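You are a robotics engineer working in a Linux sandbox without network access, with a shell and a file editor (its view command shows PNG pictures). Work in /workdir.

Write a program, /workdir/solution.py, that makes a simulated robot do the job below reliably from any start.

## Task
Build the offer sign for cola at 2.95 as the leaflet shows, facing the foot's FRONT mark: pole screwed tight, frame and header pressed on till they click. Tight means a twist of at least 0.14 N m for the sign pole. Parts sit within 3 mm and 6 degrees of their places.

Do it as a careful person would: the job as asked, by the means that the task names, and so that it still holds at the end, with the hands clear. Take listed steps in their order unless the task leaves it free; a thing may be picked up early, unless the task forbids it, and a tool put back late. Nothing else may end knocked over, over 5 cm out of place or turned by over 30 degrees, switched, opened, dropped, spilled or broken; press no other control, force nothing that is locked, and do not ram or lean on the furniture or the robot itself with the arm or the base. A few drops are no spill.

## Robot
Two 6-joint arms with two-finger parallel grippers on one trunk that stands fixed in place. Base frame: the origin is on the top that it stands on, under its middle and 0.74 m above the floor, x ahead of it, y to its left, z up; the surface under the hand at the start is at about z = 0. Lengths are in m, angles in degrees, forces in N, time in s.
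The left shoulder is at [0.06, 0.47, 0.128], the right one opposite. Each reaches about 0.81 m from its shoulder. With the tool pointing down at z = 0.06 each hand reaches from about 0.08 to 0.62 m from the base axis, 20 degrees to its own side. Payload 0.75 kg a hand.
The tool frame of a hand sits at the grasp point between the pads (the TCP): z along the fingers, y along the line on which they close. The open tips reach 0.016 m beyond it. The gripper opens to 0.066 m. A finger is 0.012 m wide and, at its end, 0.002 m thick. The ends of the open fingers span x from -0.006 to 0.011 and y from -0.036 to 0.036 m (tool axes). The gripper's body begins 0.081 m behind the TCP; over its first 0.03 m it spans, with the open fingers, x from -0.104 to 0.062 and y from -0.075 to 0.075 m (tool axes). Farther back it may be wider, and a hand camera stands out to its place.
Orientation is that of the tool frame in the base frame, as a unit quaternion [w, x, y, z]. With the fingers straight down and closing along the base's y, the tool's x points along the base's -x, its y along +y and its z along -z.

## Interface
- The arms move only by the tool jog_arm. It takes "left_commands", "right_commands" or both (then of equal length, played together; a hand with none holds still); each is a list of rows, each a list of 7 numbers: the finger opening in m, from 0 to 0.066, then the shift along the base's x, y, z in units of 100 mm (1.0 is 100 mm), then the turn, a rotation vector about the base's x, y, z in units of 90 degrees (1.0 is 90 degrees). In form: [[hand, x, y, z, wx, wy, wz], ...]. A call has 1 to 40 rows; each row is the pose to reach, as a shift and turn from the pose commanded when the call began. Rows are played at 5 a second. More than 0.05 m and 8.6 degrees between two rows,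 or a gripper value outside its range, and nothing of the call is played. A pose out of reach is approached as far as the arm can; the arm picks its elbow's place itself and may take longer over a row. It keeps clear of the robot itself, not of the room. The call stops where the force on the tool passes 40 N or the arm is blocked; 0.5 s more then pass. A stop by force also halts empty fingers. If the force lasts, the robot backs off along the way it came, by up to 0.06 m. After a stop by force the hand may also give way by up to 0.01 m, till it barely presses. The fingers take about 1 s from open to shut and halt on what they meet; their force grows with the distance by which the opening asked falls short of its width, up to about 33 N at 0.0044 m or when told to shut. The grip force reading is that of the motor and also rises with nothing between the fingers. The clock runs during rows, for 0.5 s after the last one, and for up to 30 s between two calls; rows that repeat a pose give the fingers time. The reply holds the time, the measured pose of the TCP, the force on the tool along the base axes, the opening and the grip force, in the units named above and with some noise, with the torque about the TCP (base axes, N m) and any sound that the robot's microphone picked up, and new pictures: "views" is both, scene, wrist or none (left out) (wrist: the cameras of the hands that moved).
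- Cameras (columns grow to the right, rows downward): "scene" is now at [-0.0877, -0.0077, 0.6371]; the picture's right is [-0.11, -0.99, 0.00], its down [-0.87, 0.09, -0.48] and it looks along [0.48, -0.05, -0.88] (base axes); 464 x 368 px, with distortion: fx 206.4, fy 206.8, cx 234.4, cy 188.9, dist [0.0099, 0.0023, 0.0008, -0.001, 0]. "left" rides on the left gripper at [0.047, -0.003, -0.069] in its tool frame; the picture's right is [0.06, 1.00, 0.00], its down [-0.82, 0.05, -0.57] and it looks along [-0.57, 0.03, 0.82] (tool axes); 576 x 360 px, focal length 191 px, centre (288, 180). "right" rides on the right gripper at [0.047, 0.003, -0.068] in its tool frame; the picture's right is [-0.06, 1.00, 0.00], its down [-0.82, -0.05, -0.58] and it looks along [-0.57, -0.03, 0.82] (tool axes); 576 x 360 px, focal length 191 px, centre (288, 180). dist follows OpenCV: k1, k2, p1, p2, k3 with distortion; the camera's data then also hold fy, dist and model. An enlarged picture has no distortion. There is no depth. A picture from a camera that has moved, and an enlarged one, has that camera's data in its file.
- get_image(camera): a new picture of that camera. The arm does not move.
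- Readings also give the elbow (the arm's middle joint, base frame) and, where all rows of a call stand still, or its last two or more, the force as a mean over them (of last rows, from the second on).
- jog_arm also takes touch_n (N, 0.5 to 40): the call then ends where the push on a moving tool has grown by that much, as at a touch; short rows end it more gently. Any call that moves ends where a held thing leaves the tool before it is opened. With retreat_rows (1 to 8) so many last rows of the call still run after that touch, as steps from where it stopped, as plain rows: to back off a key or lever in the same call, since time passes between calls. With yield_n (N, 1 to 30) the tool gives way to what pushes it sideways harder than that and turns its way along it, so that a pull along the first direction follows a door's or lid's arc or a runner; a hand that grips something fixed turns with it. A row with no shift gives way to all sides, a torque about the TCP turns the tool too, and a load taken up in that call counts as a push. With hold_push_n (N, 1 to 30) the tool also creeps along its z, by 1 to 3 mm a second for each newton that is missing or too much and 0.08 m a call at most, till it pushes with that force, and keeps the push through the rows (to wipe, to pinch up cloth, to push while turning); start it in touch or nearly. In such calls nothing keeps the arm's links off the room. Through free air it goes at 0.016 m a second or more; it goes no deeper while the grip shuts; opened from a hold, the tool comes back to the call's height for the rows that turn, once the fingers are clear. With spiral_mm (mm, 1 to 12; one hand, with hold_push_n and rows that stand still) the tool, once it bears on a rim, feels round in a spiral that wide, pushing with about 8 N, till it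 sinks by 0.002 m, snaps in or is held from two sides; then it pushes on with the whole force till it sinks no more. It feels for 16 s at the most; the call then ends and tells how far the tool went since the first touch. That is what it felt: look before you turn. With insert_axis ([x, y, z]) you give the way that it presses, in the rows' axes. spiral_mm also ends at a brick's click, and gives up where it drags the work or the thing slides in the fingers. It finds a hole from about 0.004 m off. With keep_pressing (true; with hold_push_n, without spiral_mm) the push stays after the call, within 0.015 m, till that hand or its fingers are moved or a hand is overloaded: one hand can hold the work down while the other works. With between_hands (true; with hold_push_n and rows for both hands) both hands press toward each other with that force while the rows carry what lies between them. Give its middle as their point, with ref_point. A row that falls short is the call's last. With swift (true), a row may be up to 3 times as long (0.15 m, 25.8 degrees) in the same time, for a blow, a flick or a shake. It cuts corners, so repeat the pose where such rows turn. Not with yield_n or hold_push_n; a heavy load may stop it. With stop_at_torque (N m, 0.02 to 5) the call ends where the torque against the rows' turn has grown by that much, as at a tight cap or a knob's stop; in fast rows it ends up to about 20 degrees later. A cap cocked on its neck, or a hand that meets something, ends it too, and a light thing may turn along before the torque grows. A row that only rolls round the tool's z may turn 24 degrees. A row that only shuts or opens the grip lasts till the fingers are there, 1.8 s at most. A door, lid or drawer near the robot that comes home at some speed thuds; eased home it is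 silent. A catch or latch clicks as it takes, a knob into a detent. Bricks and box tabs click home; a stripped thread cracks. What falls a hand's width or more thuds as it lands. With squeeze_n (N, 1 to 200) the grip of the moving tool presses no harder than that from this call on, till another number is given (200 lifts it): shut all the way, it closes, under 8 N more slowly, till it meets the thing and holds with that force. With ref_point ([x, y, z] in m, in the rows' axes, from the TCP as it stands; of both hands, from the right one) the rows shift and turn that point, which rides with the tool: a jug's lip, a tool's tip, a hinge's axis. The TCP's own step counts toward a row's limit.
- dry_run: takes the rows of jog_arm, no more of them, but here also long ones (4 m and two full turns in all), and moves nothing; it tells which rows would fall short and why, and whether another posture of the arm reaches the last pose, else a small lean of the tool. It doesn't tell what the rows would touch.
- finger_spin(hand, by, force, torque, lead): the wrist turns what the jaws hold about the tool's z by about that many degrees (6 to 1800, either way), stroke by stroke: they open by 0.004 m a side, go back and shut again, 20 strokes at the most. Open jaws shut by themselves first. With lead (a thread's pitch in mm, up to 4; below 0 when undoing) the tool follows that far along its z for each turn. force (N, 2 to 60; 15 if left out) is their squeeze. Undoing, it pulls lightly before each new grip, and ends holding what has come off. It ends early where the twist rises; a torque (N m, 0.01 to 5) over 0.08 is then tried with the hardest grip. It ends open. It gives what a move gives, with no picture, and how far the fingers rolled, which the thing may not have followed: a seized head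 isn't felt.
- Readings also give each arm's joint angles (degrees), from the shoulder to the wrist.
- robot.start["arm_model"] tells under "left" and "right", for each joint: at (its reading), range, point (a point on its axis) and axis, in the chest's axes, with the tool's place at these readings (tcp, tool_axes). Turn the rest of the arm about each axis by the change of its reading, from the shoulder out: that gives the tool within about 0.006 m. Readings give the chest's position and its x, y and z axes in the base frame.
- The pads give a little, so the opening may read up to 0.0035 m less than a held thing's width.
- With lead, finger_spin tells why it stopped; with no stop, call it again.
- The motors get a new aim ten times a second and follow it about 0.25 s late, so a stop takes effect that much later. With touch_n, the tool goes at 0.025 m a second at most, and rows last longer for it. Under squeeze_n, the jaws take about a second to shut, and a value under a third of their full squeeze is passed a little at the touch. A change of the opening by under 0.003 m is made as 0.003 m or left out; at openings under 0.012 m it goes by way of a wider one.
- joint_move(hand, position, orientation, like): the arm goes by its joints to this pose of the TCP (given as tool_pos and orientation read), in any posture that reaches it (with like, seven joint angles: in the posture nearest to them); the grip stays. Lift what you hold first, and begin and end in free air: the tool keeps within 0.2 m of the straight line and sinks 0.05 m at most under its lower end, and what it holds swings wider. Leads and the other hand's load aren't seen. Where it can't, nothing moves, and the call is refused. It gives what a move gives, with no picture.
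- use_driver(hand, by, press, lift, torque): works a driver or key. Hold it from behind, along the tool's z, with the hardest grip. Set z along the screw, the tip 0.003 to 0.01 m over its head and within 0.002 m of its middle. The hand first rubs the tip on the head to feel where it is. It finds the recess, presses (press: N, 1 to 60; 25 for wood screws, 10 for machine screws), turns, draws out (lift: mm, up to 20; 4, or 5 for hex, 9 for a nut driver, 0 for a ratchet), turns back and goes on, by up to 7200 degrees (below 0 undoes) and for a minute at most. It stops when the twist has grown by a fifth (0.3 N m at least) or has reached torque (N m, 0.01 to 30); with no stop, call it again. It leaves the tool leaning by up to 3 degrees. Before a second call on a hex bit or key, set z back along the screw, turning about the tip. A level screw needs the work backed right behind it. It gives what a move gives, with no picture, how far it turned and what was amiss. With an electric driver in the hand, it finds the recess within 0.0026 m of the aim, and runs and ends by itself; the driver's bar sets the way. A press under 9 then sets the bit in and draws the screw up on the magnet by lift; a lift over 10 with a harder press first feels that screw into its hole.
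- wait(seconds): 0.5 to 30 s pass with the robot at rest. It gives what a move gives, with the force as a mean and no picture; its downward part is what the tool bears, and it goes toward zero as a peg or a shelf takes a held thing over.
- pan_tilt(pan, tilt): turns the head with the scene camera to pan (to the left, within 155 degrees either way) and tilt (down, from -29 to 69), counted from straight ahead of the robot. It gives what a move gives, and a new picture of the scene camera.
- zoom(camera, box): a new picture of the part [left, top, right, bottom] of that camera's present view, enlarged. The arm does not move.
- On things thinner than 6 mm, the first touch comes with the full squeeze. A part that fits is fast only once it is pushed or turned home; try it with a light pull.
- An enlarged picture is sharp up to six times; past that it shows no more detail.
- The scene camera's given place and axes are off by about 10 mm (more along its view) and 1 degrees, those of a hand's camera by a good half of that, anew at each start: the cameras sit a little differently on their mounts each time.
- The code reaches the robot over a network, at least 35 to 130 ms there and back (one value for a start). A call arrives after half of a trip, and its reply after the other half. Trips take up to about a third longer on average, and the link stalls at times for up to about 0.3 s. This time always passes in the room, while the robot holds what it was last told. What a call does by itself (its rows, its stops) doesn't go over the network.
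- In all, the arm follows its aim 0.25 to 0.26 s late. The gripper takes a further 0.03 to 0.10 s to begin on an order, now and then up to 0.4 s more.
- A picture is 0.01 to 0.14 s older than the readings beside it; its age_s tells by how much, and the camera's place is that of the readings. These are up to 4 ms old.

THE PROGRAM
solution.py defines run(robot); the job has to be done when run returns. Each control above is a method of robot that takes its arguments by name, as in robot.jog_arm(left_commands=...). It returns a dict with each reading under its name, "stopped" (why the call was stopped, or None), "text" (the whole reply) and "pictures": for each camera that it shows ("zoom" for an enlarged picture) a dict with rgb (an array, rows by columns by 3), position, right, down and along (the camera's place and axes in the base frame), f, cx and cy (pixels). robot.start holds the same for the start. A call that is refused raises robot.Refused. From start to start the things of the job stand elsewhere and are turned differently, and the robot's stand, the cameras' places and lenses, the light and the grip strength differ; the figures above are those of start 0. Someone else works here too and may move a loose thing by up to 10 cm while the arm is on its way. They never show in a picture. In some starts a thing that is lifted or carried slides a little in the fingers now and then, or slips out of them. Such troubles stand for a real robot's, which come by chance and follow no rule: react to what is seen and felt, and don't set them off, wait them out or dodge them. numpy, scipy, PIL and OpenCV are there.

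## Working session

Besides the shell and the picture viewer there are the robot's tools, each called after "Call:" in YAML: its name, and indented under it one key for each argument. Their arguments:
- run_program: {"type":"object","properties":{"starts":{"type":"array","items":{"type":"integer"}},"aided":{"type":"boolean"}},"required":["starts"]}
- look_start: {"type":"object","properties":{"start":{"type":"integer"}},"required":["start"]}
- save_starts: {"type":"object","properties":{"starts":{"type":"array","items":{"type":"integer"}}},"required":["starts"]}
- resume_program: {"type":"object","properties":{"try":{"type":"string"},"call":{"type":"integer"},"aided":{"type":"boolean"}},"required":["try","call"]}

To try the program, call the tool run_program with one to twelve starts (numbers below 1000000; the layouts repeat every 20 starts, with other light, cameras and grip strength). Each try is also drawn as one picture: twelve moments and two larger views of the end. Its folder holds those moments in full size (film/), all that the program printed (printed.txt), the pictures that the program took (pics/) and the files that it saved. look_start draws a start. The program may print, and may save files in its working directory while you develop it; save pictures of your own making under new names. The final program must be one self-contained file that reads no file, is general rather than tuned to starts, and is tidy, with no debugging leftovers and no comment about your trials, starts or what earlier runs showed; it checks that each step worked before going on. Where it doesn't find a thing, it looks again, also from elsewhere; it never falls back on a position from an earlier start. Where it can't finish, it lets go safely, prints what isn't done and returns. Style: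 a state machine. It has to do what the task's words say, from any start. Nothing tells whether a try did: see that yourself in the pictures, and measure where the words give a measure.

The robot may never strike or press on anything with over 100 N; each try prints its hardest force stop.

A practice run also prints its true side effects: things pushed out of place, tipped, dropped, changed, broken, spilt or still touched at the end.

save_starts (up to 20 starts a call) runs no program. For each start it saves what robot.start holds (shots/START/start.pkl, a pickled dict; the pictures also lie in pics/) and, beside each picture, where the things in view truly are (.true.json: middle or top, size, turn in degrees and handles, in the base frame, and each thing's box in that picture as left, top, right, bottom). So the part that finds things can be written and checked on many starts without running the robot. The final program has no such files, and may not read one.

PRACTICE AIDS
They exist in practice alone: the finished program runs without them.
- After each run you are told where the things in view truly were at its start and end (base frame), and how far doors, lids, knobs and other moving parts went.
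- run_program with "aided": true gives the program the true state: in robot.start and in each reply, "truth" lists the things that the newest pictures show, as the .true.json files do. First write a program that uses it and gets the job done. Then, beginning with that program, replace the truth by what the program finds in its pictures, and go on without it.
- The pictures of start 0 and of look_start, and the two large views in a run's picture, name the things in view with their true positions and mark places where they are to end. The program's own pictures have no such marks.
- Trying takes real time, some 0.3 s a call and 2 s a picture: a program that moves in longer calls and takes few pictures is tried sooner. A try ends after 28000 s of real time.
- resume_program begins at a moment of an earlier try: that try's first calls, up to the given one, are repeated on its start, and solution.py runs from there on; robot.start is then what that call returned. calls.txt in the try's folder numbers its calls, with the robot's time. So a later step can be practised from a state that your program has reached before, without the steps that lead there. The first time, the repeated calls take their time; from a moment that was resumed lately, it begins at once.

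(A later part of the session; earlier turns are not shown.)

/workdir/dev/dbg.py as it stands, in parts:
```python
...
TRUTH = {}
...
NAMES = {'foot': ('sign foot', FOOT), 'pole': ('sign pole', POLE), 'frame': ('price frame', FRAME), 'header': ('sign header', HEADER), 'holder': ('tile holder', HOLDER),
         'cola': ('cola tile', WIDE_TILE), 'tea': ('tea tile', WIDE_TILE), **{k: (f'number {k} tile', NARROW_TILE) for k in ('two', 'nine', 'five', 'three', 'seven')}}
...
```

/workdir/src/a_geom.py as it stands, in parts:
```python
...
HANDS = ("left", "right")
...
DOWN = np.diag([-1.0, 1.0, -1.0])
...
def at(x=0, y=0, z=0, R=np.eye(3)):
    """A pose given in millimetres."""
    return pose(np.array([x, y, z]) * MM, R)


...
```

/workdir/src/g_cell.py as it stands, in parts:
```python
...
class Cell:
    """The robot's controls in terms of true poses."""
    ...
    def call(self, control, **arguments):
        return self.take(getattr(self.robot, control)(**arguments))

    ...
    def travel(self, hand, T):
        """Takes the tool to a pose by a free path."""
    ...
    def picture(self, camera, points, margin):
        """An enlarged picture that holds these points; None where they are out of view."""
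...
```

```bash
cd /workdir; cat src/c_vision.py src/d_arm.py src/e_world.py
```

```text
# ---------------------------------------------------------------- fitting models to pictures

def read_camera(picture):
    U, _, Vt = np.linalg.svd(np.array([picture["right"], picture["down"], picture["along"]], float).T)
    return pose(picture["position"], U @ Vt)


class View:
    """A picture without distortion, with its camera's pose and the things that block its sight."""

    def __init__(self, picture, T, blockers=()):
        self.rgb, self.T, self.blockers = picture["rgb"], T, blockers
        self.f, self.centre = picture["f"], np.array([picture["cx"], picture["cy"]]) - 0.5
        self.image = cv2.GaussianBlur(self.rgb.astype(np.float32), (0, 0), 0.7)
        self.mask = np.zeros(self.rgb.shape[:2], np.uint8)
        self.mask[4:-4, 4:-4] = 1

    def project(self, points):
        Q = (points - self.T[:3, 3]) @ self.T[:3, :3]
        return Q[..., :2] / np.maximum(Q[..., 2:], 1e-3) * self.f + self.centre, Q[..., 2]

    def shows(self, uv):
        height, width = self.mask.shape
        return self.mask[np.clip(uv[..., 1], 0, height - 1).astype(int), np.clip(uv[..., 0], 0, width - 1).astype(int)] > 0

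    def cover(self, points):
        """Leaves out the part of the picture that these points enclose."""
        hull = cv2.convexHull(np.clip(self.project(points)[0], -1e4, 1e4).astype(np.int32))
        cv2.fillConvexPoly(self.mask, hull, 0)

    def outline(self, shape, T, step):
        """The shape's visible edge points: place, pixel, depth, outward normal, foreshortening, kind."""
        eye = self.T[:3, 3]
        points, along, out, kind = shape.edges(apply(inv(T), eye), step)
        uv, depth = self.project(apply(T, points))
        tangent, outward = (self.project(apply(T, points + d * 1e-4))[0] - uv for d in (along, out))
        length = np.linalg.norm(tangent, axis=1) * np.maximum(depth, 1e-3) / (1e-4 * self.f)
        normal = unit(tangent[:, ::-1] * [-1, 1])
        normal *= np.sign((normal * outward).sum(1))[:, None]
        seen = (depth > 0.02) & (length > 0.1) & self.shows(uv)
        for other, U in self.blockers:
            U = inv(U)
            seen[seen] = other.first_hit(apply(U, eye), apply(U @ T, points[seen])) > 0.995
        return [a[seen] for a in (points, uv, depth, normal, np.minimum(length, 1), kind)]


def measure(view, shape, T, reach, step):
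    """For each model edge point, how far off the nearest strong edge of the picture lies.

    Rows: the derivative by the pose (6), the distance and the search width in pixels,
    pixels per metre, the edge's strength (0 to 1) and its kind.
    """
    points, uv, depth, normal, length, kind = view.outline(shape, T, step)
    if not len(points):
        return np.zeros((0, 11))
    width = np.maximum(reach * view.f / depth, 1.5)
    half = int(min(2 * width.max() + 3, 60))
    s, profile = np.arange(-half, half + 1), 0
    for aside in (-1.5, 0, 1.5):
        grid = (uv[:, None] + s[:, None] * normal[:, None] + aside * normal[:, None, ::-1] * [-1, 1]).astype(np.float32)
        profile = profile + cv2.remap(view.image, grid, None, cv2.INTER_LINEAR, borderMode=cv2.BORDER_REPLICATE) / 3
    slope = np.gradient(profile, axis=1)
    edge = np.linalg.norm(slope, axis=2) / np.sqrt(3)
    if shape.tint is not None:
        edge[kind == OUTLINE] = np.maximum(-slope[kind == OUTLINE] @ shape.tint, 0)
    edge[kind == MARK] = np.maximum(-slope[kind == MARK].mean(2), 0)
    peak = edge[:, 1:-1] * (edge[:, 1:-1] >= edge[:, :-2]) * (edge[:, 1:-1] > edge[:, 2:])
    row, best = np.arange(len(peak)), (peak * np.exp(-0.5 * (s[1:-1] / width[:, None]) ** 2)).argmax(1)
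    a, b, c = (edge[row, best + i] for i in range(3))
    distance = s[best + 1] + np.clip(0.5 * (a - c) / np.minimum(a - 2 * b + c, -1e-6), -0.5, 0.5)
    strength = peak[row, best] ** 2 / (peak[row, best] ** 2 + 16) * length
    gradient = np.c_[normal, -(normal * (uv - view.centre)).sum(1) / view.f] * (view.f / depth[:, None]) @ view.T[:3, :3].T
    lever = np.cross(points @ T[:3, :3].T, gradient)
    return np.c_[gradient, lever, distance, width, view.f / depth, strength, kind]


class Fit:
    """A shape's pose fitted to pictures under a prior, with its information and its quality."""

    def __init__(self, views, shape, T, expected, prior, reaches, step):
        self.T, self.quality, self.information = T, 0.0, np.zeros((6, 6))
        for reach in reaches:
            rows = np.vstack([measure(view, shape, self.T, reach, step) for view in views])
            J, (distance, width, scale, strength, kind) = rows[:, :6], rows[:, 6:].T
            if (kind >= OUTLINE).sum() < 6:
                self.quality = 0.0
                return
            weight = strength * np.where(kind >= OUTLINE, 1, 0.3) / (1 + (0.3 * width) ** 2 + (0.2 * MM * scale) ** 2)
            pull, x = prior @ offset(self.T, expected), np.zeros(6)
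            for softness in (1.2, 1.2, 0.6, 0.6, 0.6, 0.6, 0.6):
                w = weight / (1 + ((distance - J @ x) / (softness * width)) ** 2) ** 2
                self.information = J.T @ (J * w[:, None])
                x = np.linalg.solve(self.information + prior, J.T @ (w * distance) - pull)
            self.T = moved(self.T, x)
            match = strength / (1 + ((distance - J @ x) / (0.6 * width)) ** 4)
            self.quality = match[kind >= OUTLINE].mean()


def guesses(view, shape, T, covariance, step, count=3000, keep=6):
    """Of many poses drawn round T, those whose outline lies best on the picture's edges."""
    points, uv, _, normal, _, kind = view.outline(shape, T, step)
    points, uv, normal, kind = (a[kind >= OUTLINE] for a in (points, uv, normal, kind))
    if len(points) < 6:
        return [T]
    steps = np.random.default_rng(0).multivariate_normal(np.zeros(6), covariance, count)
    pixels = view.project(np.einsum("kij,nj->kni", rot(steps[:, 3:]), points @ T[:3, :3].T)
                          + (T[:3, 3] + steps[:, :3])[:, None])[0]
    u, v = (np.clip(pixels[..., i], 0, view.mask.shape[1 - i] - 1).astype(int) for i in (0, 1))
    blur = int(np.clip(np.median(np.linalg.norm(pixels - uv, axis=2)) / 8, 1, 6))
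    sector = np.round(np.arctan2(normal[:, 1], normal[:, 0]) / (30 * DEG))
    score = np.zeros(u.shape, np.float32)
    for k in np.unique(kind):
        tint = shape.tint if k == OUTLINE else -np.array(DARK)
        gy, gx = np.gradient(view.image @ np.float32(DARK if tint is None else tint))
        size = np.hypot(gx, gy) + 1e-6
        for i in np.unique(sector[kind == k]):
            cosine = -(gx * np.cos(i * 30 * DEG) + gy * np.sin(i * 30 * DEG)) / size
            response = np.float32(((np.abs(cosine) if tint is None else cosine) > 0.92) * size ** 2 / (size ** 2 + 25))
            response = cv2.GaussianBlur(cv2.dilate(response, np.ones((blur, blur))), (0, 0), blur)
            chosen = (sector == i) & (kind == k)
            score[:, chosen] = response[v[:, chosen], u[:, chosen]]
    total = np.where(view.mask[v, u] > 0, score, 0.15).mean(1)
    return [T] + [moved(T, steps[i]) for i in np.argsort(-total)[:keep]]


def locate(views, shape, expected, covariance):
    """Finds a shape near its expected pose; the first view shows the most of it."""
    step = 2 * MM if len(shape.hull) and np.ptp(shape.corners, axis=0).max() > 0.1 else MM
    prior = np.linalg.inv(covariance)
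    rough = [Fit(views[:1], shape, T, expected, prior, np.array([4, 3, 2, 1]) * MM, 2 * step)
             for T in guesses(views[0], shape, expected, covariance, 2 * step)]
    best = max(rough, key=lambda fit: fit.quality - 0.004 * offset(fit.T, expected) @ prior @ offset(fit.T, expected))
    return Fit(views, shape, best.T, expected, prior, np.array([1.5, 1, 0.7, 0.5, 0.3]) * MM, step)


# ---------------------------------------------------------------- the arms

SHOULDER = {"left": np.array([0.06, 0.47, 0.128]), "right": np.array([0.06, -0.47, 0.128])}
UPPER_ARM, FOREARM, HAND_LENGTH = np.array([0.06, 0, 0.3]), 0.3, 0.2
JOINT_RANGE = np.array([[-170, -100, 6, -170, 8, -168], [170, 68, 172, 170, 122, 168]]) * DEG


def links(hand, q):
    """Elbow, wrist and tool pose at joint angles q (one set or many)."""
    q = np.asarray(q)
    R = turn(2, q[..., 0]) @ turn(1, q[..., 1])
    elbow = SHOULDER[hand] + R @ UPPER_ARM
    R = R @ turn(1, q[..., 2])
    wrist = elbow + FOREARM * R[..., 2]
    T = np.zeros(q.shape[:-1] + (4, 4))
    T[..., :3, :3] = R @ turn(2, q[..., 3]) @ turn(1, q[..., 4]) @ turn(2, q[..., 5])
    T[..., :3, 3], T[..., 3, 3] = wrist + HAND_LENGTH * T[..., :3, 2], 1
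    return elbow, wrist, T


def tool_at(hand, q):
    return links(hand, q)[2]


def joints_for(hand, T):
    """Joint angles for tool poses (one or many); a pose out of reach gives a stretched arm."""
    T = np.asarray(T)
    w = T[..., :3, 3] - HAND_LENGTH * T[..., :3, 2] - SHOULDER[hand]
    upper, bend = np.linalg.norm(UPPER_ARM), np.arctan2(UPPER_ARM[0], UPPER_ARM[2])
    d, lean = np.linalg.norm(w, axis=-1), np.arctan2(np.hypot(w[..., 0], w[..., 1]), w[..., 2])
    first = lean - np.arccos(np.clip((upper ** 2 + d * d - FOREARM ** 2) / (2 * upper * d), -1, 1))
    second = lean + np.arccos(np.clip((FOREARM ** 2 + d * d - upper ** 2) / (2 * FOREARM * d), -1, 1))
    swing = np.arctan2(w[..., 1], w[..., 0])
    M = np.swapaxes(turn(2, swing) @ turn(1, second), -1, -2) @ T[..., :3, :3]
    return np.stack([swing, first - bend, second - first + bend, np.arctan2(M[..., 1, 2], M[..., 0, 2]),
                     np.arccos(np.clip(M[..., 2, 2], -1, 1)), np.arctan2(M[..., 2, 1], -M[..., 2, 0])], axis=-1)


def ease(q):
    """How far, in degrees, the joints stay inside their ranges and short of a stretched arm."""
    return np.minimum(np.minimum(q - JOINT_RANGE[0], JOINT_RANGE[1] - q).min(-1), q[..., 2] - 26 * DEG) / DEG


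# ---------------------------------------------------------------- what the robot knows

class Thing:
    def __init__(self, shape, parent, reference, index):
        self.shape, self.parent, self.reference, self.index = shape, parent, reference, index


class World:
    """A Kalman filter over the joints' zero errors, the cameras' mounts and the poses of the things.

    A thing's pose counts from its parent: the base (None), a hand or another thing.
    """

    def __init__(self):
        self.x, self.P, self.things, self.joints = np.zeros(0), np.zeros((0, 0)), {}, {}
        self.zero = {hand: self.grow(np.array([0.8, 0.8, 0.8, 2.5, 2.5, 3]) * DEG) for hand in HANDS}
        self.mount = {hand: self.grow(spread(5, 5, 5, 0.6, 0.6, 0.6)) for hand in HANDS}
        self.mount["scene"] = self.grow(spread(8, 8, 12, 1, 1, 1))

    def grow(self, sigma):
        self.x, self.P = np.r_[self.x, np.zeros(6)], np.pad(self.P, (0, 6))
        index = np.arange(len(self.x) - 6, len(self.x))
        self.P[index, index] = sigma ** 2
        return index

    def put(self, name, shape, parent, T, sigma):
        """Sets a thing down at T in its parent's frame, forgetting where it was."""
        index = self.things[name].index if name in self.things else self.grow(sigma)
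        self.x[index], self.P[index], self.P[:, index] = 0, 0, 0
        self.P[index, index] = sigma ** 2
        self.things[name] = Thing(shape, parent, T, index)

    def doubt(self, name, sigma):
        index = self.things[name].index
        self.P[index, index] += sigma ** 2

    def relative(self, name, x=None):
        thing = self.things[name]
        return moved(thing.reference, (self.x if x is None else x)[thing.index])

    def place(self, name, x=None):
        """The true pose of a thing or of a hand's tool in the base frame."""
        x = self.x if x is None else x
        if name is None:
            return np.eye(4)
        if name in HANDS:
            return tool_at(name, self.joints[name] + x[self.zero[name]])
        return self.place(self.things[name].parent, x) @ self.relative(name, x)

    def lineage(self, name):
        """The name and all that it rides on."""
        if name is None:
            return []
        return [name] + ([] if name in HANDS else self.lineage(self.things[name].parent))

    def camera(self, camera, nominal, x=None):
        """A camera's true pose, from its nominal one in the tool frame (scene: in the base frame)."""
        error = moved(np.eye(4), (self.x if x is None else x)[self.mount[camera]])
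        return self.place(camera if camera in HANDS else None, x) @ nominal @ error

    def expect(self, name, camera, nominal):
        """How the pose in which a camera sees a thing varies with the filter's state."""
        expected, eye = self.place(name), self.camera(camera, nominal)
        blocks = [self.zero[n] if n in HANDS else self.things[n].index for n in self.lineage(name)]
        J = np.zeros((6, len(self.x)))
        for i in np.unique(np.r_[(*blocks, self.mount[camera], self.zero.get(camera, []))]).astype(int):
            x = self.x + 1e-6 * (np.arange(len(self.x)) == i)
            J[:, i] = offset(eye @ inv(self.camera(camera, nominal, x)) @ self.place(name, x), expected) / 1e-6
        if camera in self.lineage(name):
            slack = spread(0.1, 0.1, 0.1, 0.1, 0.1, 0.1)
        else:
            slack = spread(1, 1, 1, 0.4, 0.4, 0.4)
        return J, J @ self.P @ J.T + np.diag(slack ** 2)

    def learn(self, name, J, covariance, fit):
        prior = np.linalg.inv(covariance)
        gain = self.P @ J.T @ prior
        self.x = self.x + gain @ offset(fit.T, self.place(name))
        self.P = self.P - gain @ (covariance - np.linalg.inv(prior + fit.information)) @ gain.T
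        self.P = (self.P + self.P.T) / 2

    def hand_to(self, name, parent, sigma):
        """Makes a thing ride on another parent from where it is."""
        self.put(name, self.things[name].shape, parent, inv(self.place(parent)) @ self.place(name), sigma)

    def carried(self, hand):
        return [name for name in self.things if hand in self.lineage(name) and len(self.things[name].shape.hull)]
```

```bash
cd /workdir; cat src/f_space.py src/g_cell.py
```

```text
# ---------------------------------------------------------------- clearance and paths

PALM = np.array([(-30, 24, -76, 76, -104, -75), (20, 63, -14, 14, -92, -62),
                 (-118, -30, -33, 33, -145, -95), (-40, 28, -35, 35, -220, -100)]).reshape(-1, 3, 2) * MM
FINGER = np.array([(-5, 9.4, 0, 4.5, 8, 16), (-8, 11, 0, 8, 0, 8), (-11.4, 13, 0, 12.5, -10, 0),
                   (-16, 16, 0, 18, -22, -10), (-24, 24, 0, 24, -36, -22), (-32, 32, 0, 30, -75, -36)]).reshape(-1, 3, 2) * MM
FIXTURES = np.array([(-55, 55, -55, 55, 0, 20), (-30, 30, -30, 30, 0, 700), (-200, 40, -90, 90, 560, 750),
                     (-80, 130, 400, 540, 0, 130), (-80, 130, -540, -400, 0, 130)]).reshape(-1, 3, 2) * MM
FINGER_SHADOWS = [np.array([(x, y, z) for z, xs, ys in levels for x in xs for y in ys]) * MM for levels in (
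    ((16.5, (-3, 8.6), (-0.7, 2.4)), (-42, (-24, 20), (4.5, 28))), ((-36, (0, 21), (4.5, 34)), (-52, (0, 32), (5.5, 34))))]
LINK_RADIUS = 0.04


def skin(boxes, spacing):
    """Points on the surfaces of boxes."""
    points = []
    for box in boxes:
        grid = np.array(list(itertools.product(*(np.linspace(a, b, int((b - a) / spacing) + 2) for a, b in box))))
        points.append(grid[np.isclose(grid[..., None], box).any((1, 2))])
    return np.vstack(points)


PALM_SKIN = skin(PALM, 0.02)
FINGER_SKIN = np.vstack([skin(FINGER[:3], 0.007), skin(FINGER[3:], 0.014)])


def finger_points(width, points=FINGER_SKIN):
    return np.vstack([(points + [0, width / 2, 0]) * [1, side, 1] for side in (-1, 1)])


def hand_points(width):
    return np.vstack([finger_points(width), PALM_SKIN])


def hand_boxes(width):
    finger = FINGER + np.array([0, width / 2, 0])[:, None]
    return np.vstack([PALM, finger, np.sort(finger * np.array([1, -1, 1])[:, None], axis=2)])


def arm_boxes(hand, q, width):
    """An arm as obstacles: pairs of a pose and the boxes in it."""
    elbow, wrist, T = links(hand, q)
    solids = [(T, hand_boxes(width))]
    for a, b in ((SHOULDER[hand], elbow), (elbow, wrist)):
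        z = unit(b - a)
        y = np.array([-np.sin(q[0]), np.cos(q[0]), 0])
        box = np.array([[(0, 0), (0, 0), (0, np.linalg.norm(b - a))]]) + [-LINK_RADIUS, LINK_RADIUS]
        solids.append((pose(a, np.c_[np.cross(y, z), y, z]), box))
    return solids


def gap(points, solids, far=0.06):
    """The least distance from each set of points to any of the solids, up to far."""
    least = np.full(points.shape[:-1], far)
    for T, boxes in solids:
        local = (points - T[:3, 3]) @ T[:3, :3]
        near = ((local > boxes[..., 0].min(0) - far) & (local < boxes[..., 1].max(0) + far)).all(-1)
        if near.any():
            beyond = np.maximum(boxes[..., 0] - local[near][:, None], local[near][:, None] - boxes[..., 1])
            distance = np.linalg.norm(np.maximum(beyond, 0), axis=2) + np.minimum(beyond.max(2), 0)
            least[near] = np.minimum(least[near], distance.min(1))
    return least.min(-1)


class Space:
    """The room that one arm, with given points on its tool, has among given solids."""

    def __init__(self, hand, points, solids):
        self.hand, self.points, self.solids = hand, points, solids

    def clearance(self, q):
        """For each set of joint angles, the least distance to the table or a solid."""
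        q = np.reshape(q, (-1, 6))
        elbow, wrist, T = links(self.hand, q)
        points = apply(T, self.points)
        forearm = elbow[:, None] + np.linspace(0, 1, 8)[:, None] * (wrist - elbow)[:, None]
        return np.min([gap(points, self.solids), points[..., 2].min(1),
                       gap(forearm, self.solids, 0.1) - LINK_RADIUS], axis=0)

    def sweep(self, a, b):
        """Joint angles from a to b, so dense that no point of the hand jumps over 15 mm."""
        count = int(np.abs(b - a) @ [0.6, 0.6, 0.5, 0.25, 0.25, 0.15] / 0.015) + 2
        return np.linspace(a, b, count)

    def path(self, start, goal, margin=0.02):
        """Joint angles through which the arm passes freely from start to goal, or None."""
        ends = np.array([start, goal])
        floor, tools = np.minimum(self.clearance(ends) - MM, margin), tool_at(self.hand, ends)

        def free(a, b):
            q = self.sweep(a, b)
            T = tool_at(self.hand, q)
            away = [np.linalg.norm(T[:, :3, 3] - end[:3, 3], axis=1) for end in tools]
            need = np.minimum(margin, np.minimum(floor[0] + 0.15 * away[0], floor[1] + 0.15 * away[1]))
            return all((self.clearance(q[i::4]) >= need[i::4]).all() for i in range(min(4, len(q))))

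        def raised(T, height):
            return joints_for(self.hand, moved(T, np.array([0, 0, height, 0, 0, 0])))

        for up, down in ((0, 0), (0.05, 0.05), (0.12, 0.12), (0.12, 0.03), (0.03, 0.12), (0.2, 0.2)):
            route = [start, raised(tools[0], up), raised(tools[1], down), goal] if up else [start, goal]
            if all(ease(q) > -8 for q in route[1:-1]) and all(free(a, b) for a, b in zip(route, route[1:])):
                return route
        random, trees = np.random.default_rng(0), [[[start]], [[goal]]]
        for attempt in range(300):
            tree, other = trees[attempt % 2], trees[1 - attempt % 2]
            branch = tree[random.integers(len(tree))]
            q = branch[-1] + random.normal(0, 1, 6) * [0.3, 0.3, 0.3, 0.3, 0.3, 0.5] + 0.2 * random.random() * (other[0][0] - branch[-1])
            if ease(q) > 0 and self.clearance(q)[0] >= margin and free(branch[-1], q):
                tree.append(branch + [q])
                nearest = min(other, key=lambda b: np.abs(b[-1] - q).sum())
                if free(q, nearest[-1]):
                    route = tree[-1] + nearest[::-1]
                    return route[::-1] if attempt % 2 else route
        return None


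# ---------------------------------------------------------------- moving and looking

class Trouble(Exception):
    """A step did not work."""


class Cell:
    """The robot's controls in terms of true poses."""

    def __init__(self, robot):
        self.robot, self.world, self.readings = robot, World(), dict(robot.start)
        self.lens = dict(robot.start["pictures"])
        self.command = {hand: self.reading(hand) for hand in HANDS}
        self.opening = {hand: 0.066 for hand in HANDS}
        self.nominal = {hand: inv(self.reading(hand)) @ read_camera(self.lens[hand]) for hand in HANDS}
        self.nominal["scene"] = read_camera(self.lens["scene"])
        self.heard = ""
        self.take(robot.start)

    def reading(self, hand):
        w, x, y, z = self.readings[hand + "_orientation"]
        return pose(self.readings[hand + "_tool_pos"], Rotation.from_quat([x, y, z, w]).as_matrix())

    def width(self, hand):
        return self.readings[hand + "_width"]

    def take(self, reply):
        self.readings.update(reply)
        for hand in HANDS:
            if hand + "_tool_pos" in reply:
                self.world.joints[hand] = joints_for(hand, self.reading(hand))
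        return reply

    def call(self, control, **arguments):
        return self.take(getattr(self.robot, control)(**arguments))

    def as_read(self, hand, q):
        return tool_at(hand, q - self.world.x[self.world.zero[hand]])

    def posture(self, hand):
        return self.world.joints[hand] + self.world.x[self.world.zero[hand]]

    def play(self, hand, poses, **options):
        """Commands these poses, in the terms of the readings, one a row."""
        for first in range(0, len(poses), 40):
            part = poses[first:first + 40]
            rows = [[self.opening[hand], *map(float, offset(T, self.command[hand]) / np.repeat([0.1, np.pi / 2], 3))] for T in part]
            reply = self.call("jog_arm", **{hand + "_commands": rows}, **options)
            if reply["stopped"] or "hold_push_n" in options:
                self.command[hand] = self.reading(hand)
                break
            self.command[hand] = part[-1]
        return reply

    def follow(self, hand, poses, shift, angle, **options):
        """Plays a dense track at a pace of so many metres and radians a row, starting and ending softly."""
        poses = between(self.command[hand], poses[0], shift / 4, angle / 4) + list(poses[1:])
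        steps = np.array([offset(B, A) for A, B in zip([self.command[hand]] + poses, poses)])
        cost = np.r_[0, np.cumsum(np.maximum(np.linalg.norm(steps[:, :3], axis=1) / shift, np.linalg.norm(steps[:, 3:], axis=1) / angle) + 1e-9)]
        pace = np.ones(int(cost[-1]) + 2)
        pace[[0, -1]] = 0.5
        rows = []
        for c in np.cumsum(pace) / pace.sum() * cost[-1]:
            i = min(np.searchsorted(cost, c) - 1, len(steps) - 1)
            rows.append(moved(poses[i], steps[i] * (c - cost[i + 1]) / (cost[i + 1] - cost[i])))
        return self.play(hand, rows, **options)

    def solids(self, hand, without=()):
        """All that this arm must keep clear of."""
        world, skip = self.world, [*without, *self.world.carried(hand)]
        solids = [(world.place(name), thing.shape.hull) for name, thing in world.things.items()
                  if name not in skip and len(thing.shape.hull)]
        if OTHER[hand] not in without:
            solids += arm_boxes(OTHER[hand], self.posture(OTHER[hand]), self.width(OTHER[hand]))
        return solids + [(np.eye(4), FIXTURES[:3]), (np.eye(4), FIXTURES[3:])]

    def space(self, hand, without=(), width=None):
        world = self.world
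        load = [apply(inv(world.place(hand)) @ world.place(name), skin(world.things[name].shape.hull, 0.012))
                for name in world.carried(hand)]
        return Space(hand, np.vstack([hand_points(self.width(hand) if width is None else width), *load]), self.solids(hand, without))

    def travel(self, hand, T):
        """Takes the tool to a pose by a free path."""
        space = self.space(hand)
        route = space.path(self.posture(hand), joints_for(hand, T))
        if route is None:
            raise Trouble(f"the {hand} arm has no free way")
        track = self.as_read(hand, np.vstack([space.sweep(a, b) for a, b in zip(route, route[1:])]))
        pace = 0.7 if self.world.carried(hand) else 1
        if self.follow(hand, track, 0.04 * pace, 7.5 * DEG * pace)["stopped"]:
            raise Trouble(f"the {hand} arm was stopped on its way")

    def line(self, hand, T, pace=0.012, **options):
        """Commands a straight move to a pose."""
        return self.follow(hand, [self.as_read(hand, joints_for(hand, T))], pace, 4 * DEG, **options)

    def nudge(self, hand, T, pace=0.008, **options):
        """Shifts the command by what the tool lacks to a pose, which allows for the joints' lag."""
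        lack = offset(self.as_read(hand, joints_for(hand, T)), tool_at(hand, self.world.joints[hand]))
        return self.follow(hand, [moved(self.command[hand], lack)], pace, 4 * DEG, **options)

    def settle(self, hand, T, tolerance, point=np.eye(4), tries=6):
        """Nudges till a frame that rides on the tool is within the tolerance of its place, in its own axes."""
        for attempt in range(tries + 1):
            error = offset(inv(T @ point) @ self.world.place(hand) @ point, np.eye(4))
            if attempt == tries or (np.abs(error) <= tolerance).all():
                return error
            self.nudge(hand, T)

    def grip(self, hand, opening, **options):
        self.opening[hand] = float(opening)
        self.play(hand, [self.command[hand]] * 2, **options)
        return self.width(hand)

    def picture(self, camera, points, margin):
        """An enlarged picture that holds these points; None where they are out of view."""
        lens = self.lens[camera]
        height, width = lens["rgb"].shape[:2]
        Q = apply(inv(self.world.camera(camera, self.nominal[camera])), points)
        Q = Q[Q[:, 2] > 0.02]
        if not len(Q):
            return None
        uv, border = Q[:, :2] / Q[:, 2:] * lens["f"] + [lens["cx"], lens["cy"]], margin * lens["f"] / Q[:, 2:]
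        size = np.array([width, height])
        lo, hi = np.maximum((uv - border).min(0), 0), np.minimum((uv + border).max(0), size)
        if (hi <= lo).any():
            return None
        half = size / 2 * np.clip(((hi - lo) / size).max(), 1 / 6, 0.99)
        middle = np.clip((lo + hi) / 2, half, size - half)
        picture = self.call("zoom", camera=camera, box=[*map(float, middle - half), *map(float, middle + half)])["pictures"]["zoom"]
        if camera in HANDS:
            self.world.joints[camera] = joints_for(camera, read_camera(picture) @ inv(self.nominal[camera]))
        return picture

    def view(self, camera, picture, name):
        world = self.world
        blockers = [(thing.shape, world.place(other)) for other, thing in world.things.items()
                    if other != name and len(thing.shape.hull)]
        view = View(picture, world.camera(camera, self.nominal[camera]), blockers)
        if camera in HANDS and len(world.things[name].shape.hull):
            for side, shadow in itertools.product((-1, 1), FINGER_SHADOWS):
                view.cover(apply(world.place(camera), (shadow + [0, self.width(camera) / 2, 0]) * [1, side, 1]))
        return view

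    def sight(self, camera, name, spots=(), least=0.4):
        """Looks at a thing, closely at the given spots of it. Gives its pose as this camera sees it, or None."""
        world, shape = self.world, self.world.things[name].shape
        covariance = world.expect(name, camera, self.nominal[camera])[1]
        margin = 3 * np.sqrt(np.diag(covariance)[:3].max()) + 3 * MM
        corners = shape.corners if len(shape.hull) else np.array([end for wire in shape.wires for end in wire[:2]]) * MM
        pictures = [self.picture(camera, apply(world.place(name), points), margin + extra)
                    for points, extra in [(corners, 0)] + [(np.reshape(spot, (-1, 3)) * MM, 5 * MM) for spot in spots]]
        views = [self.view(camera, picture, name) for picture in pictures if picture is not None]
        if not views:
            return None
        J, covariance = world.expect(name, camera, self.nominal[camera])
        fit = locate(views, shape, world.place(name), covariance)
        self.inspect(camera, name, views, fit, covariance)
        if fit.quality < least:
            return None
        seen = inv(views[0].T) @ fit.T
        world.learn(name, J, covariance, fit)
        return world.camera(camera, self.nominal[camera]) @ seen

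    def inspect(self, *a):
        pass

    def find_fingers(self, hand):
        """Learns where the hand's camera sits from its view of the fingertips."""
        self.world.put(hand + " fingers", fingers(self.width(hand)), hand, np.eye(4), spread(0.3, 0.2, 0.3, 0.3, 0.3, 0.2))
        return self.sight(hand, hand + " fingers", least=0.5) is not None
```

```bash
cd /workdir; cat dev/dbg.py dev/mk.py dev/lib.py dev/fits.py dev/mont.py; cat dev/p8.py
```

```text
# ---- development harness
import pickle, time
from PIL import Image
np.set_printoptions(precision=2, suppress=True, linewidth=200)
SHOW = np.array([1e3] * 3 + [1 / DEG] * 3)
LOG = []
def draw(view, shape, T):
    im = (255 * (view.rgb / 255.) ** 0.7).astype(np.uint8).copy()
    im[view.mask == 0] = im[view.mask == 0] * 0.7
    pts, uv, depth, n, l, kind = view.outline(shape, T, MM)
    for (u, v), k in zip(uv, kind):
        cv2.circle(im, (int(u * 16), int(v * 16)), 10, [(0, 255, 255), (0, 0, 255), (0, 255, 0), (255, 0, 255)][k], -1, cv2.LINE_AA, 4)
    return im
def _inspect(self, camera, name, views, fit, cov):
    shape = self.world.things[name].shape; E = self.world.place(name); e = offset(fit.T, E)
    n = len(LOG)
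    print(f'  #{n} {camera} sees {name}: q {fit.quality:.2f} off', e * SHOW, 'chi %.1f' % (e @ np.linalg.solve(cov, e)), 'sd', np.sqrt(np.diag(np.linalg.inv(np.linalg.inv(cov) + fit.information))) * SHOW)
    Image.fromarray(np.hstack([draw(v, shape, fit.T) for v in views])).save(f'fit_{n:03d}_{camera}_{name.replace(" ", "_")}.jpg', quality=88)
    pickle.dump((camera, name, [(v.rgb, v.f, v.centre, v.T, v.mask) for v in views], [([k for k, t in self.world.things.items() if t.shape is s][0], U) for s, U in views[0].blockers], E, cov, fit.T), open(f'fit_{n:03d}.pkl', 'wb'))
Cell.inspect = _inspect
_call = Cell.call
TRUTH = {}
def _logged(self, control, **k):
    r = _call(self, control, **k); LOG.append(control)
    for t in r.get('truth', []): TRUTH[t['name']] = t
    extra = [l for l in r['text'].split('\n') if not l.startswith(('t:', 'left_', 'right_', 'chest', 'head', 'left joints', 'right joints')) and 'times; it has' not in l]
    extra = [l for l in extra if l != 'taken' and l != r['stopped']]
    if extra or r['stopped']: print(f'  #{len(LOG)} {control} t={r.get("t")} stopped={r["stopped"]} | ' + ' | '.join(extra)[:400])
    return r
Cell.call = _logged
NAMES = {'foot': ('sign foot', FOOT), 'pole': ('sign pole', POLE), 'frame': ('price frame', FRAME), 'header': ('sign header', HEADER), 'holder': ('tile holder', HOLDER),
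         'cola': ('cola tile', WIDE_TILE), 'tea': ('tea tile', WIDE_TILE), **{k: (f'number {k} tile', NARROW_TILE) for k in ('two', 'nine', 'five', 'three', 'seven')}}
def true_pose(t, shape):
    return pose(t['centre'], rz(t['yaw'])) @ pose([0, 0, -t['size'][2] / 2])
def from_truth(c, truth=None):
    for t in truth or c.robot.start['truth']: TRUTH[t['name']] = t
    for k, (n, shape) in NAMES.items():
        if n in TRUTH:
            T = true_pose(TRUTH[n], shape)
            if abs(T[2, 3]) < 0.002: T[2, 3] = 0
            c.world.put(k, shape, None, T, spread(1, 1, 0.2, 0.1, 0.1, 1))
    if 'leaflet' in TRUTH:
        t = TRUTH['leaflet']; c.world.put('leaflet', Shape(hull=[(-210, 210, -97 + 48 * i, 97, 0, 66 * (i + 1)) for i in range(4)]), None, pose([*t['centre'][:2], 0], rz(t['yaw'])), spread(1, 1, 1, 1, 1, 1))
def state(c, h, tag=''):
    r = c.readings
    print(f'{tag} #{len(LOG)} t={r["t"]} {h} tool', c.world.place(h)[:3, 3] * 1e3, 'lag', offset(c.reading(h), c.command[h]) * SHOW, 'F', r[h + '_force'], 'M', r[h + '_torque'], 'w', r[h + '_width'], r[h + '_finger_force'])
def truth(c, *names):
    c.call('get_image', camera='scene')
    print('  truth', {n: (TRUTH[NAMES[n][0]]['centre'], TRUTH[NAMES[n][0]]['yaw'], TRUTH[NAMES[n][0]]['tilt']) for n in names})
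def keep(c, tag):
    d = {k: v for k, v in c.__dict__.items() if k != 'robot'}
    w = c.world; shapes = {id(s): k for k, (n, s) in NAMES.items()}
    pickle.dump((dict(command=c.command, opening=c.opening, nominal=c.nominal, lens=c.lens, readings={k: v for k, v in c.readings.items() if k != 'pictures'}), w.x, w.P, w.joints,
                 {n: (t.shape.__dict__ | {'samples': {}}, t.parent, t.reference, t.index) for n, t in w.things.items()}), open(f'state_{tag}.pkl', 'wb'))
    print('KEPT', tag, 'at call', len(LOG))
def restore(robot, blob):
    import base64, zlib
    d, x, P, joints, things = pickle.loads(zlib.decompress(base64.b64decode(blob)))
    c = Cell.__new__(Cell); c.robot = robot; c.world = World(); c.__dict__.update(d); c.heard = ''
    c.lens = {k: v | {'rgb': np.zeros(v['rgb'])} for k, v in c.lens.items()}
    c.world.x, c.world.P, c.world.joints = x, P, joints
    for n, (sd, *rest) in things.items():
        s = Shape.__new__(Shape); s.__dict__.update(sd); c.world.things[n] = Thing(NAMES[n][1] if n in NAMES else s, *rest)
    return c
"""mk.py experiment.py [state.pkl]: builds solution.py from src, the harness and an experiment"""
import sys,glob,pickle,base64,zlib
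s=''.join(open(f).read() for f in sorted(glob.glob('/workdir/src/[a-y]_*.py')))+open('/workdir/dev/dbg.py').read()
if len(sys.argv)>2:
    st=pickle.load(open(sys.argv[2],'rb'))
    st[0]['lens']={k:v|{'rgb':v['rgb'].shape} for k,v in st[0]['lens'].items()}
    s+='\nBLOB=%r\n'%base64.b64encode(zlib.compress(pickle.dumps(st))).decode()
open('/workdir/solution.py','w').write(s+open(sys.argv[1]).read())
import glob,pickle,sys,time
for f in sorted(glob.glob('/workdir/src/[a-y]_*.py')): exec(compile(open(f).read(),f,'exec'))
from PIL import Image
np.set_printoptions(precision=3,suppress=True,linewidth=200)
def q2R(q): return Rotation.from_quat([*q[1:],q[0]]).as_matrix()
def sheet(ims,cols=3,out='/workdir/pics/m.png'):
    h=max(i.shape[0] for i in ims);w=max(i.shape[1] for i in ims)
    W=np.zeros((h*((len(ims)+cols-1)//cols),w*cols,3),np.uint8)
    for k,i in enumerate(ims): W[k//cols*h:k//cols*h+i.shape[0],k%cols*w:k%cols*w+i.shape[1]]=i
    Image.fromarray(W).save(out)
def gam(im,g=0.6): return (255*(im/255.)**g).astype(np.uint8)
SHOW = np.array([1e3] * 3 + [1 / DEG] * 3)
SH={'foot':FOOT,'pole':POLE,'frame':FRAME,'header':HEADER,'holder':HOLDER,'cola':WIDE_TILE,'tea':WIDE_TILE,**{k:NARROW_TILE for k in('two','nine','five','three','seven')}}
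def loadfit(run,n):
    cam,name,vs,bl,E,cov,T=pickle.load(open(glob.glob(f'/workdir/runs/{run}*/fit_{n:03d}.pkl')[0],'rb'))
    V=[]
    for rgb,f,c,Tc,mask in vs:
        v=View(dict(rgb=rgb,f=f,cx=c[0]+.5,cy=c[1]+.5),Tc,[(SH[k],U) for k,U in bl if k in SH]);v.mask=mask;V.append(v)
    return V,bl,E,cov,T
def draw(view,items,scale=1,box=None,g=.7):
    im=cv2.resize(gam(view.rgb,g),None,fx=scale,fy=scale,interpolation=cv2.INTER_CUBIC)
    for shape,T in items:
        pts,uv,depth,n,l,kind=view.outline(shape,T,MM)
        for (u,v),k in zip((uv+.5)*scale-.5,kind): cv2.circle(im,(int(u*16),int(v*16)),14,[(0,255,255),(0,0,255),(0,255,0),(255,0,255)][k],-1,cv2.LINE_AA,4)
    return im if box is None else im[box[1]*scale:box[3]*scale,box[0]*scale:box[2]*scale]
"""fits.py run cols scale n... : montage of the fit pictures"""
import sys,glob
from PIL import Image,ImageDraw
run=glob.glob(f'/workdir/runs/{sys.argv[1]}*')[0];cols=int(sys.argv[2]);sc=float(sys.argv[3])
fs=[f for n in sys.argv[4:] for f in sorted(glob.glob(f'{run}/fit_{n.zfill(3) if n.isdigit() else n}*.jpg'))]
ims=[]
for f in fs:
    im=Image.open(f);w=576 if im.height==360 else 464
    for k in range(im.width//w):
        i=im.crop((k*w,0,k*w+w,im.height));i=i.resize((int(w*sc),int(i.height*sc)),Image.LANCZOS);ImageDraw.Draw(i).text((3,3),f.split('/')[-1][4:-4],fill=(255,255,0));ims.append(i)
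w=max(i.width for i in ims);h=max(i.height for i in ims)
W=Image.new('RGB',(w*cols,h*((len(ims)+cols-1)//cols)))
for k,i in enumerate(ims): W.paste(i,(k%cols*w,k//cols*h))
W.save('/workdir/pics/m.png')
import sys,glob
from PIL import Image, ImageDraw
def mont(files,out,cols=3,scale=1.0,gamma=1.0):
    ims=[Image.open(f).convert('RGB') for f in files]
    w=int(max(i.width for i in ims)*scale);h=int(max(i.height for i in ims)*scale)
    W=Image.new('RGB',(w*cols,h*((len(ims)+cols-1)//cols)))
    for k,(i,f) in enumerate(zip(ims,files)):
        i=i.resize((int(i.width*scale),int(i.height*scale)),Image.LANCZOS)
        if gamma!=1: i=i.point(lambda v:255*(v/255)**gamma)
        ImageDraw.Draw(i).text((3,3),f.split('/')[-1],fill=(0,255,0))
        W.paste(i,((k%cols)*w,(k//cols)*h))
    W.save(out)
if __name__=='__main__':
    a=sys.argv
    mont(a[4:],'/workdir/pics/m.png',int(a[1]),float(a[2]),float(a[3]))
def run(robot):
    c=restore(robot,BLOB); w=c.world; h='right'; name='two'; slot=at(-5.1,0,18)
    c.inspect=lambda *a:None
    for dx,dy in ((0,1),(0,-1),(0,1.8),(0,-1.8),(1.3,0),(-1.3,0),(2,0),(-2,0),(0,2.6),(0,-2.6),(0,0)):
        w.doubt(name,spread(.5,.3,1,1,1,.5)); w.doubt('foot',spread(.5,.5,0,0,0,.3)); w.doubt('frame',spread(0,0,0,0,0,1))
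        c.sight(h,name,least=.2); G=w.relative(name)
        F=c.sight(h,'frame',[(0,0,62)])
        def rel(): return (offset(inv(F@slot)@w.place(name),np.eye(4))*SHOW).round(1)
        print('== try',dx,dy,'in hand',(offset(G,inv(at(0,0,68,G[:3,:3].T.round())))*SHOW).round(1),'frame',(offset(F,np.eye(4))*SHOW).round(1))
        for z in (51,48.5,46.5,45,42,39,36,33):
            c.nudge(h,F@slot@at(dx,dy,z)@inv(G)); 
            if z<47: print('   ',z,rel(),c.readings[h+'_force'])
            if z<40 and (rel()[2]<38 or rel()[2]-z>8): break
        for k in range(3):
            if rel()[2]<53: c.nudge(h,pose([0,0,(57-rel()[2])*MM])@w.place(h))
```

```bash
cd /workdir; ls shots/0 shots/0/pics; cat shots/0/pics/*scene*.true.json | head -150; python3 dev/mont.py 4 1.0 0.8 $(for i in 0 1 2 3 4 5 6 7 8 9 10 11; do ls shots/$i/pics/*scene.png; done)
```

```text
shots/0:
pics
start.pkl

shots/0/pics:
000_left.json
000_left.png
000_left.true.json
000_right.json
000_right.png
000_right.true.json
000_scene.json
000_scene.png
000_scene.true.json
{"time_s": 0.0, "things": [{"name": "sign foot", "centre": [0.262, -0.074, 0.016], "size": [0.16, 0.1, 0.031], "yaw": 81.0, "tilt": 0, "foot_top_z": [0.0, 0.031], "box": [216, 170, 263, 199]}, {"name": "cola tile", "centre": [0.312, -0.307, 0.043], "size": [0.066, 0.004, 0.066], "yaw": -126.0, "tilt": 0, "foot_top_z": [0.01, 0.076], "box": [293, 153, 316, 170]}, {"name": "number two tile", "centre": [0.214, -0.35, 0.043], "size": [0.032, 0.004, 0.066], "yaw": -126.0, "tilt": 0, "foot_top_z": [0.01, 0.076], "box": [316, 178, 332, 191]}, {"name": "number nine tile", "centre": [0.182, -0.3, 0.043], "size": [0.032, 0.004, 0.066], "yaw": -126.0, "tilt": 0, "foot_top_z": [0.01, 0.076], "box": [305, 188, 320, 201]}, {"name": "number five tile",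 "centre": [0.274, -0.265, 0.043], "size": [0.032, 0.004, 0.066], "yaw": -126.0, "tilt": 0, "foot_top_z": [0.01, 0.076], "box": [288, 165, 301, 178]}, {"name": "sign pole", "centre": [0.2, 0.124, 0.013], "size": [0.029, 0.029, 0.074], "yaw": 146.0, "tilt": 95, "foot_top_z": [-0.005, 0.03], "box": [175, 192, 192, 214]}, {"name": "price frame", "centre": [0.327, 0.174, 0.008], "size": [0.204, 0.024, 0.085], "yaw": -105.0, "tilt": 99, "foot_top_z": [-0.01, 0.026], "box": [139, 157, 200, 189]}, {"name": "sign header", "centre": [0.423, 0.104, 0.008], "size": [0.212, 0.016, 0.038], "yaw": 91.0, "tilt": 90, "foot_top_z": [0.0, 0.016], "box": [161, 144, 217, 159]}, {"name": "tea tile", "centre": [0.265, -0.372, 0.043], "size": [0.066, 0.004, 0.066], "yaw": -126.0, "tilt": 0, "foot_top_z": [0.01, 0.076], "box": [313, 163, 339, 180]}, {"name": "number seven tile", "centre": [0.244, -0.307, 0.043], "size": [0.032, 0.004, 0.066], "yaw": -126.0, "tilt": 0, "foot_top_z": [0.01, 0.076], "box": [302, 172, 317, 185]}, {"name": "number three tile", "centre": [0.216, -0.251, 0.043], "size": [0.032, 0.004, 0.066], "yaw": -126.0, "tilt": 0, "foot_top_z": [0.01, 0.076], "box": [288, 180, 302, 192]}, {"name": "tile holder", "centre": [0.244, -0.307, 0.011], "size": [0.17, 0.15, 0.022], "yaw": -126.0, "tilt": 0, "foot_top_z": [0.0, 0.022], "box": [275, 157, 336, 212]}, {"name": "leaflet", "centre": [0.615, -0.093, 0.133], "size": [0.42, 0.193, 0.265], "yaw": -96.0, "tilt": 0, "foot_top_z": [0.0, 0.265], "box": [175, 39, 299, 132]}]}
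```

View /workdir/pics/m.png

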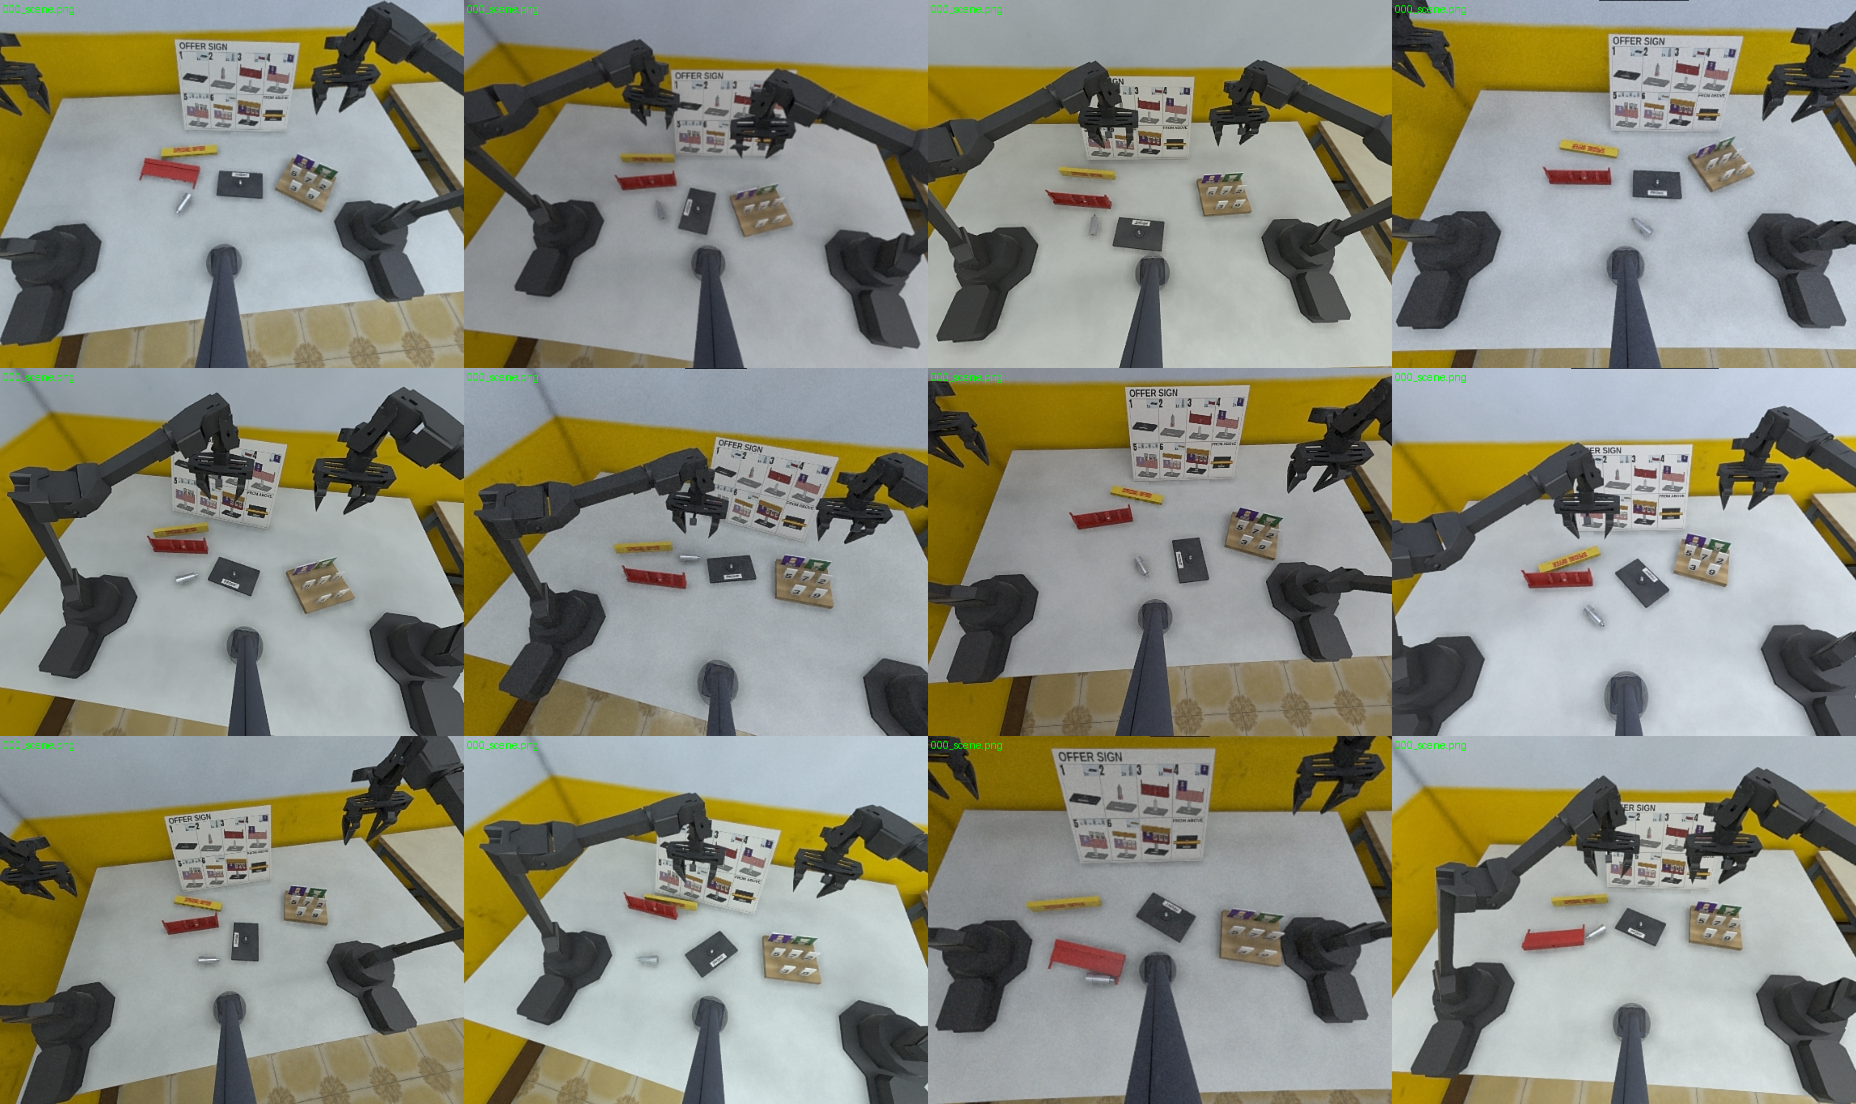

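```bash
cd /workdir; cat > dev/s1.py <<'EOF'
def run(robot):
    c=Cell(robot); w=c.world
    for h in HANDS:
        c.travel(h, at(340, 470 if h=='left' else -470, 260, DOWN))
    r=c.call('get_image',camera='scene')
    out={'raw':r['pictures']['scene'],'truth':list(TRUTH.values()),'start':robot.start['truth'],'readings':{k:v for k,v in c.readings.items() if k not in('pictures','truth')}}
    out['area']=c.picture('scene',np.array([(x,y,0) for x in (0.05,0.55) for y in (-.5,.45)]),0)
    out['far']=c.picture('scene',np.array([(x,y,z) for x,z in ((0.35,0),(.75,.27)) for y in (-.4,.4)]),0)
    for t in robot.start['truth']: TRUTH.setdefault(t['name'],t)
    for k in ('foot','pole','frame','header','holder'):
        t=TRUTH.get(NAMES[k][0])
        if t is None: print('missing',k); continue
        out[k]=c.picture('scene',np.array([t['centre']]),max(t['size'])/2+0.035)
    out['truth']=list(TRUTH.values())
    pickle.dump(out,open('survey.pkl','wb'))
EOF
python3 dev/mk.py dev/s1.py; python3 - <<'EOF'
import pickle
s=pickle.load(open('/workdir/shots/0/start.pkl','rb'))
print(s.keys()); print({k:v for k,v in s['pictures']['scene'].items() if k!='rgb'})
for j in s['arm_model']['left']['joints'] if isinstance(s['arm_model']['left'],dict) and 'joints' in s['arm_model']['left'] else [s['arm_model']['left']]: print(j)
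EOF
```

```text
dict_keys(['stopped', 'text', 't', 'left_tool_pos', 'left_orientation', 'left_force', 'left_torque', 'left_width', 'left_finger_force', 'left_joint angles', 'left_elbow', 'right_tool_pos', 'right_orientation', 'right_force', 'right_torque', 'right_width', 'right_finger_force', 'right_joint angles', 'right_elbow', 'chest position', 'chest axes', 'head pan, tilt', 'pictures', 'arm_model'])
{'position': array([-0.0877, -0.0077,  0.6371]), 'right': array([-0.1062, -0.9943,  0.    ]), 'down': array([-0.8702,  0.093 , -0.4838]), 'along': array([ 0.481 , -0.0514, -0.8752]), 'f': 206.4, 'cx': 234.4, 'cy': 188.9, 'fy': 206.8, 'dist': array([ 0.0099,  0.0023,  0.0008, -0.001 ,  0.    ]), 'model': 'radial', 'age_s': 0.112}
{'at': [0.2, -3.71, 0.0, 89.62, -0.08, 94.96, 0.05], 'range': [[-175.0, 175.0], [-104.0, 70.0], [0.0, 0.0], [2.0, 178.0], [-175.0, 175.0], [-105.0, 126.0], [-175.0, 175.0]], 'point': [[0.06, 0.47, -0.048], [0.06, 0.47, 0.0], [0.06, 0.47, 0.0], [0.1, 0.4699, 0.3033], [0.2995, 0.4691, 0.3175], [0.3992, 0.4688, 0.3247], [0.3976, 0.4689, 0.2199]], 'axis': [[0.0, 0.0, -1.0], [0.0036, 1.0, 0.0], [0.0, 0.0, 0.0], [0.0036, 1.0, 0.0], [-0.9974, 0.0035, -0.0713], [0.0035, 1.0, 0.0014], [0.0151, -0.0014, 0.9999]], 'slides': [False, False, False, False, False, False, False], 'tcp': [0.3963, 0.4691, 0.1249], 'tool_axes': [[-0.9999, 0.0018, 0.0144], [0.0018, 1.0, 0.0014], [-0.0144, 0.0014, -0.9999]]}
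```

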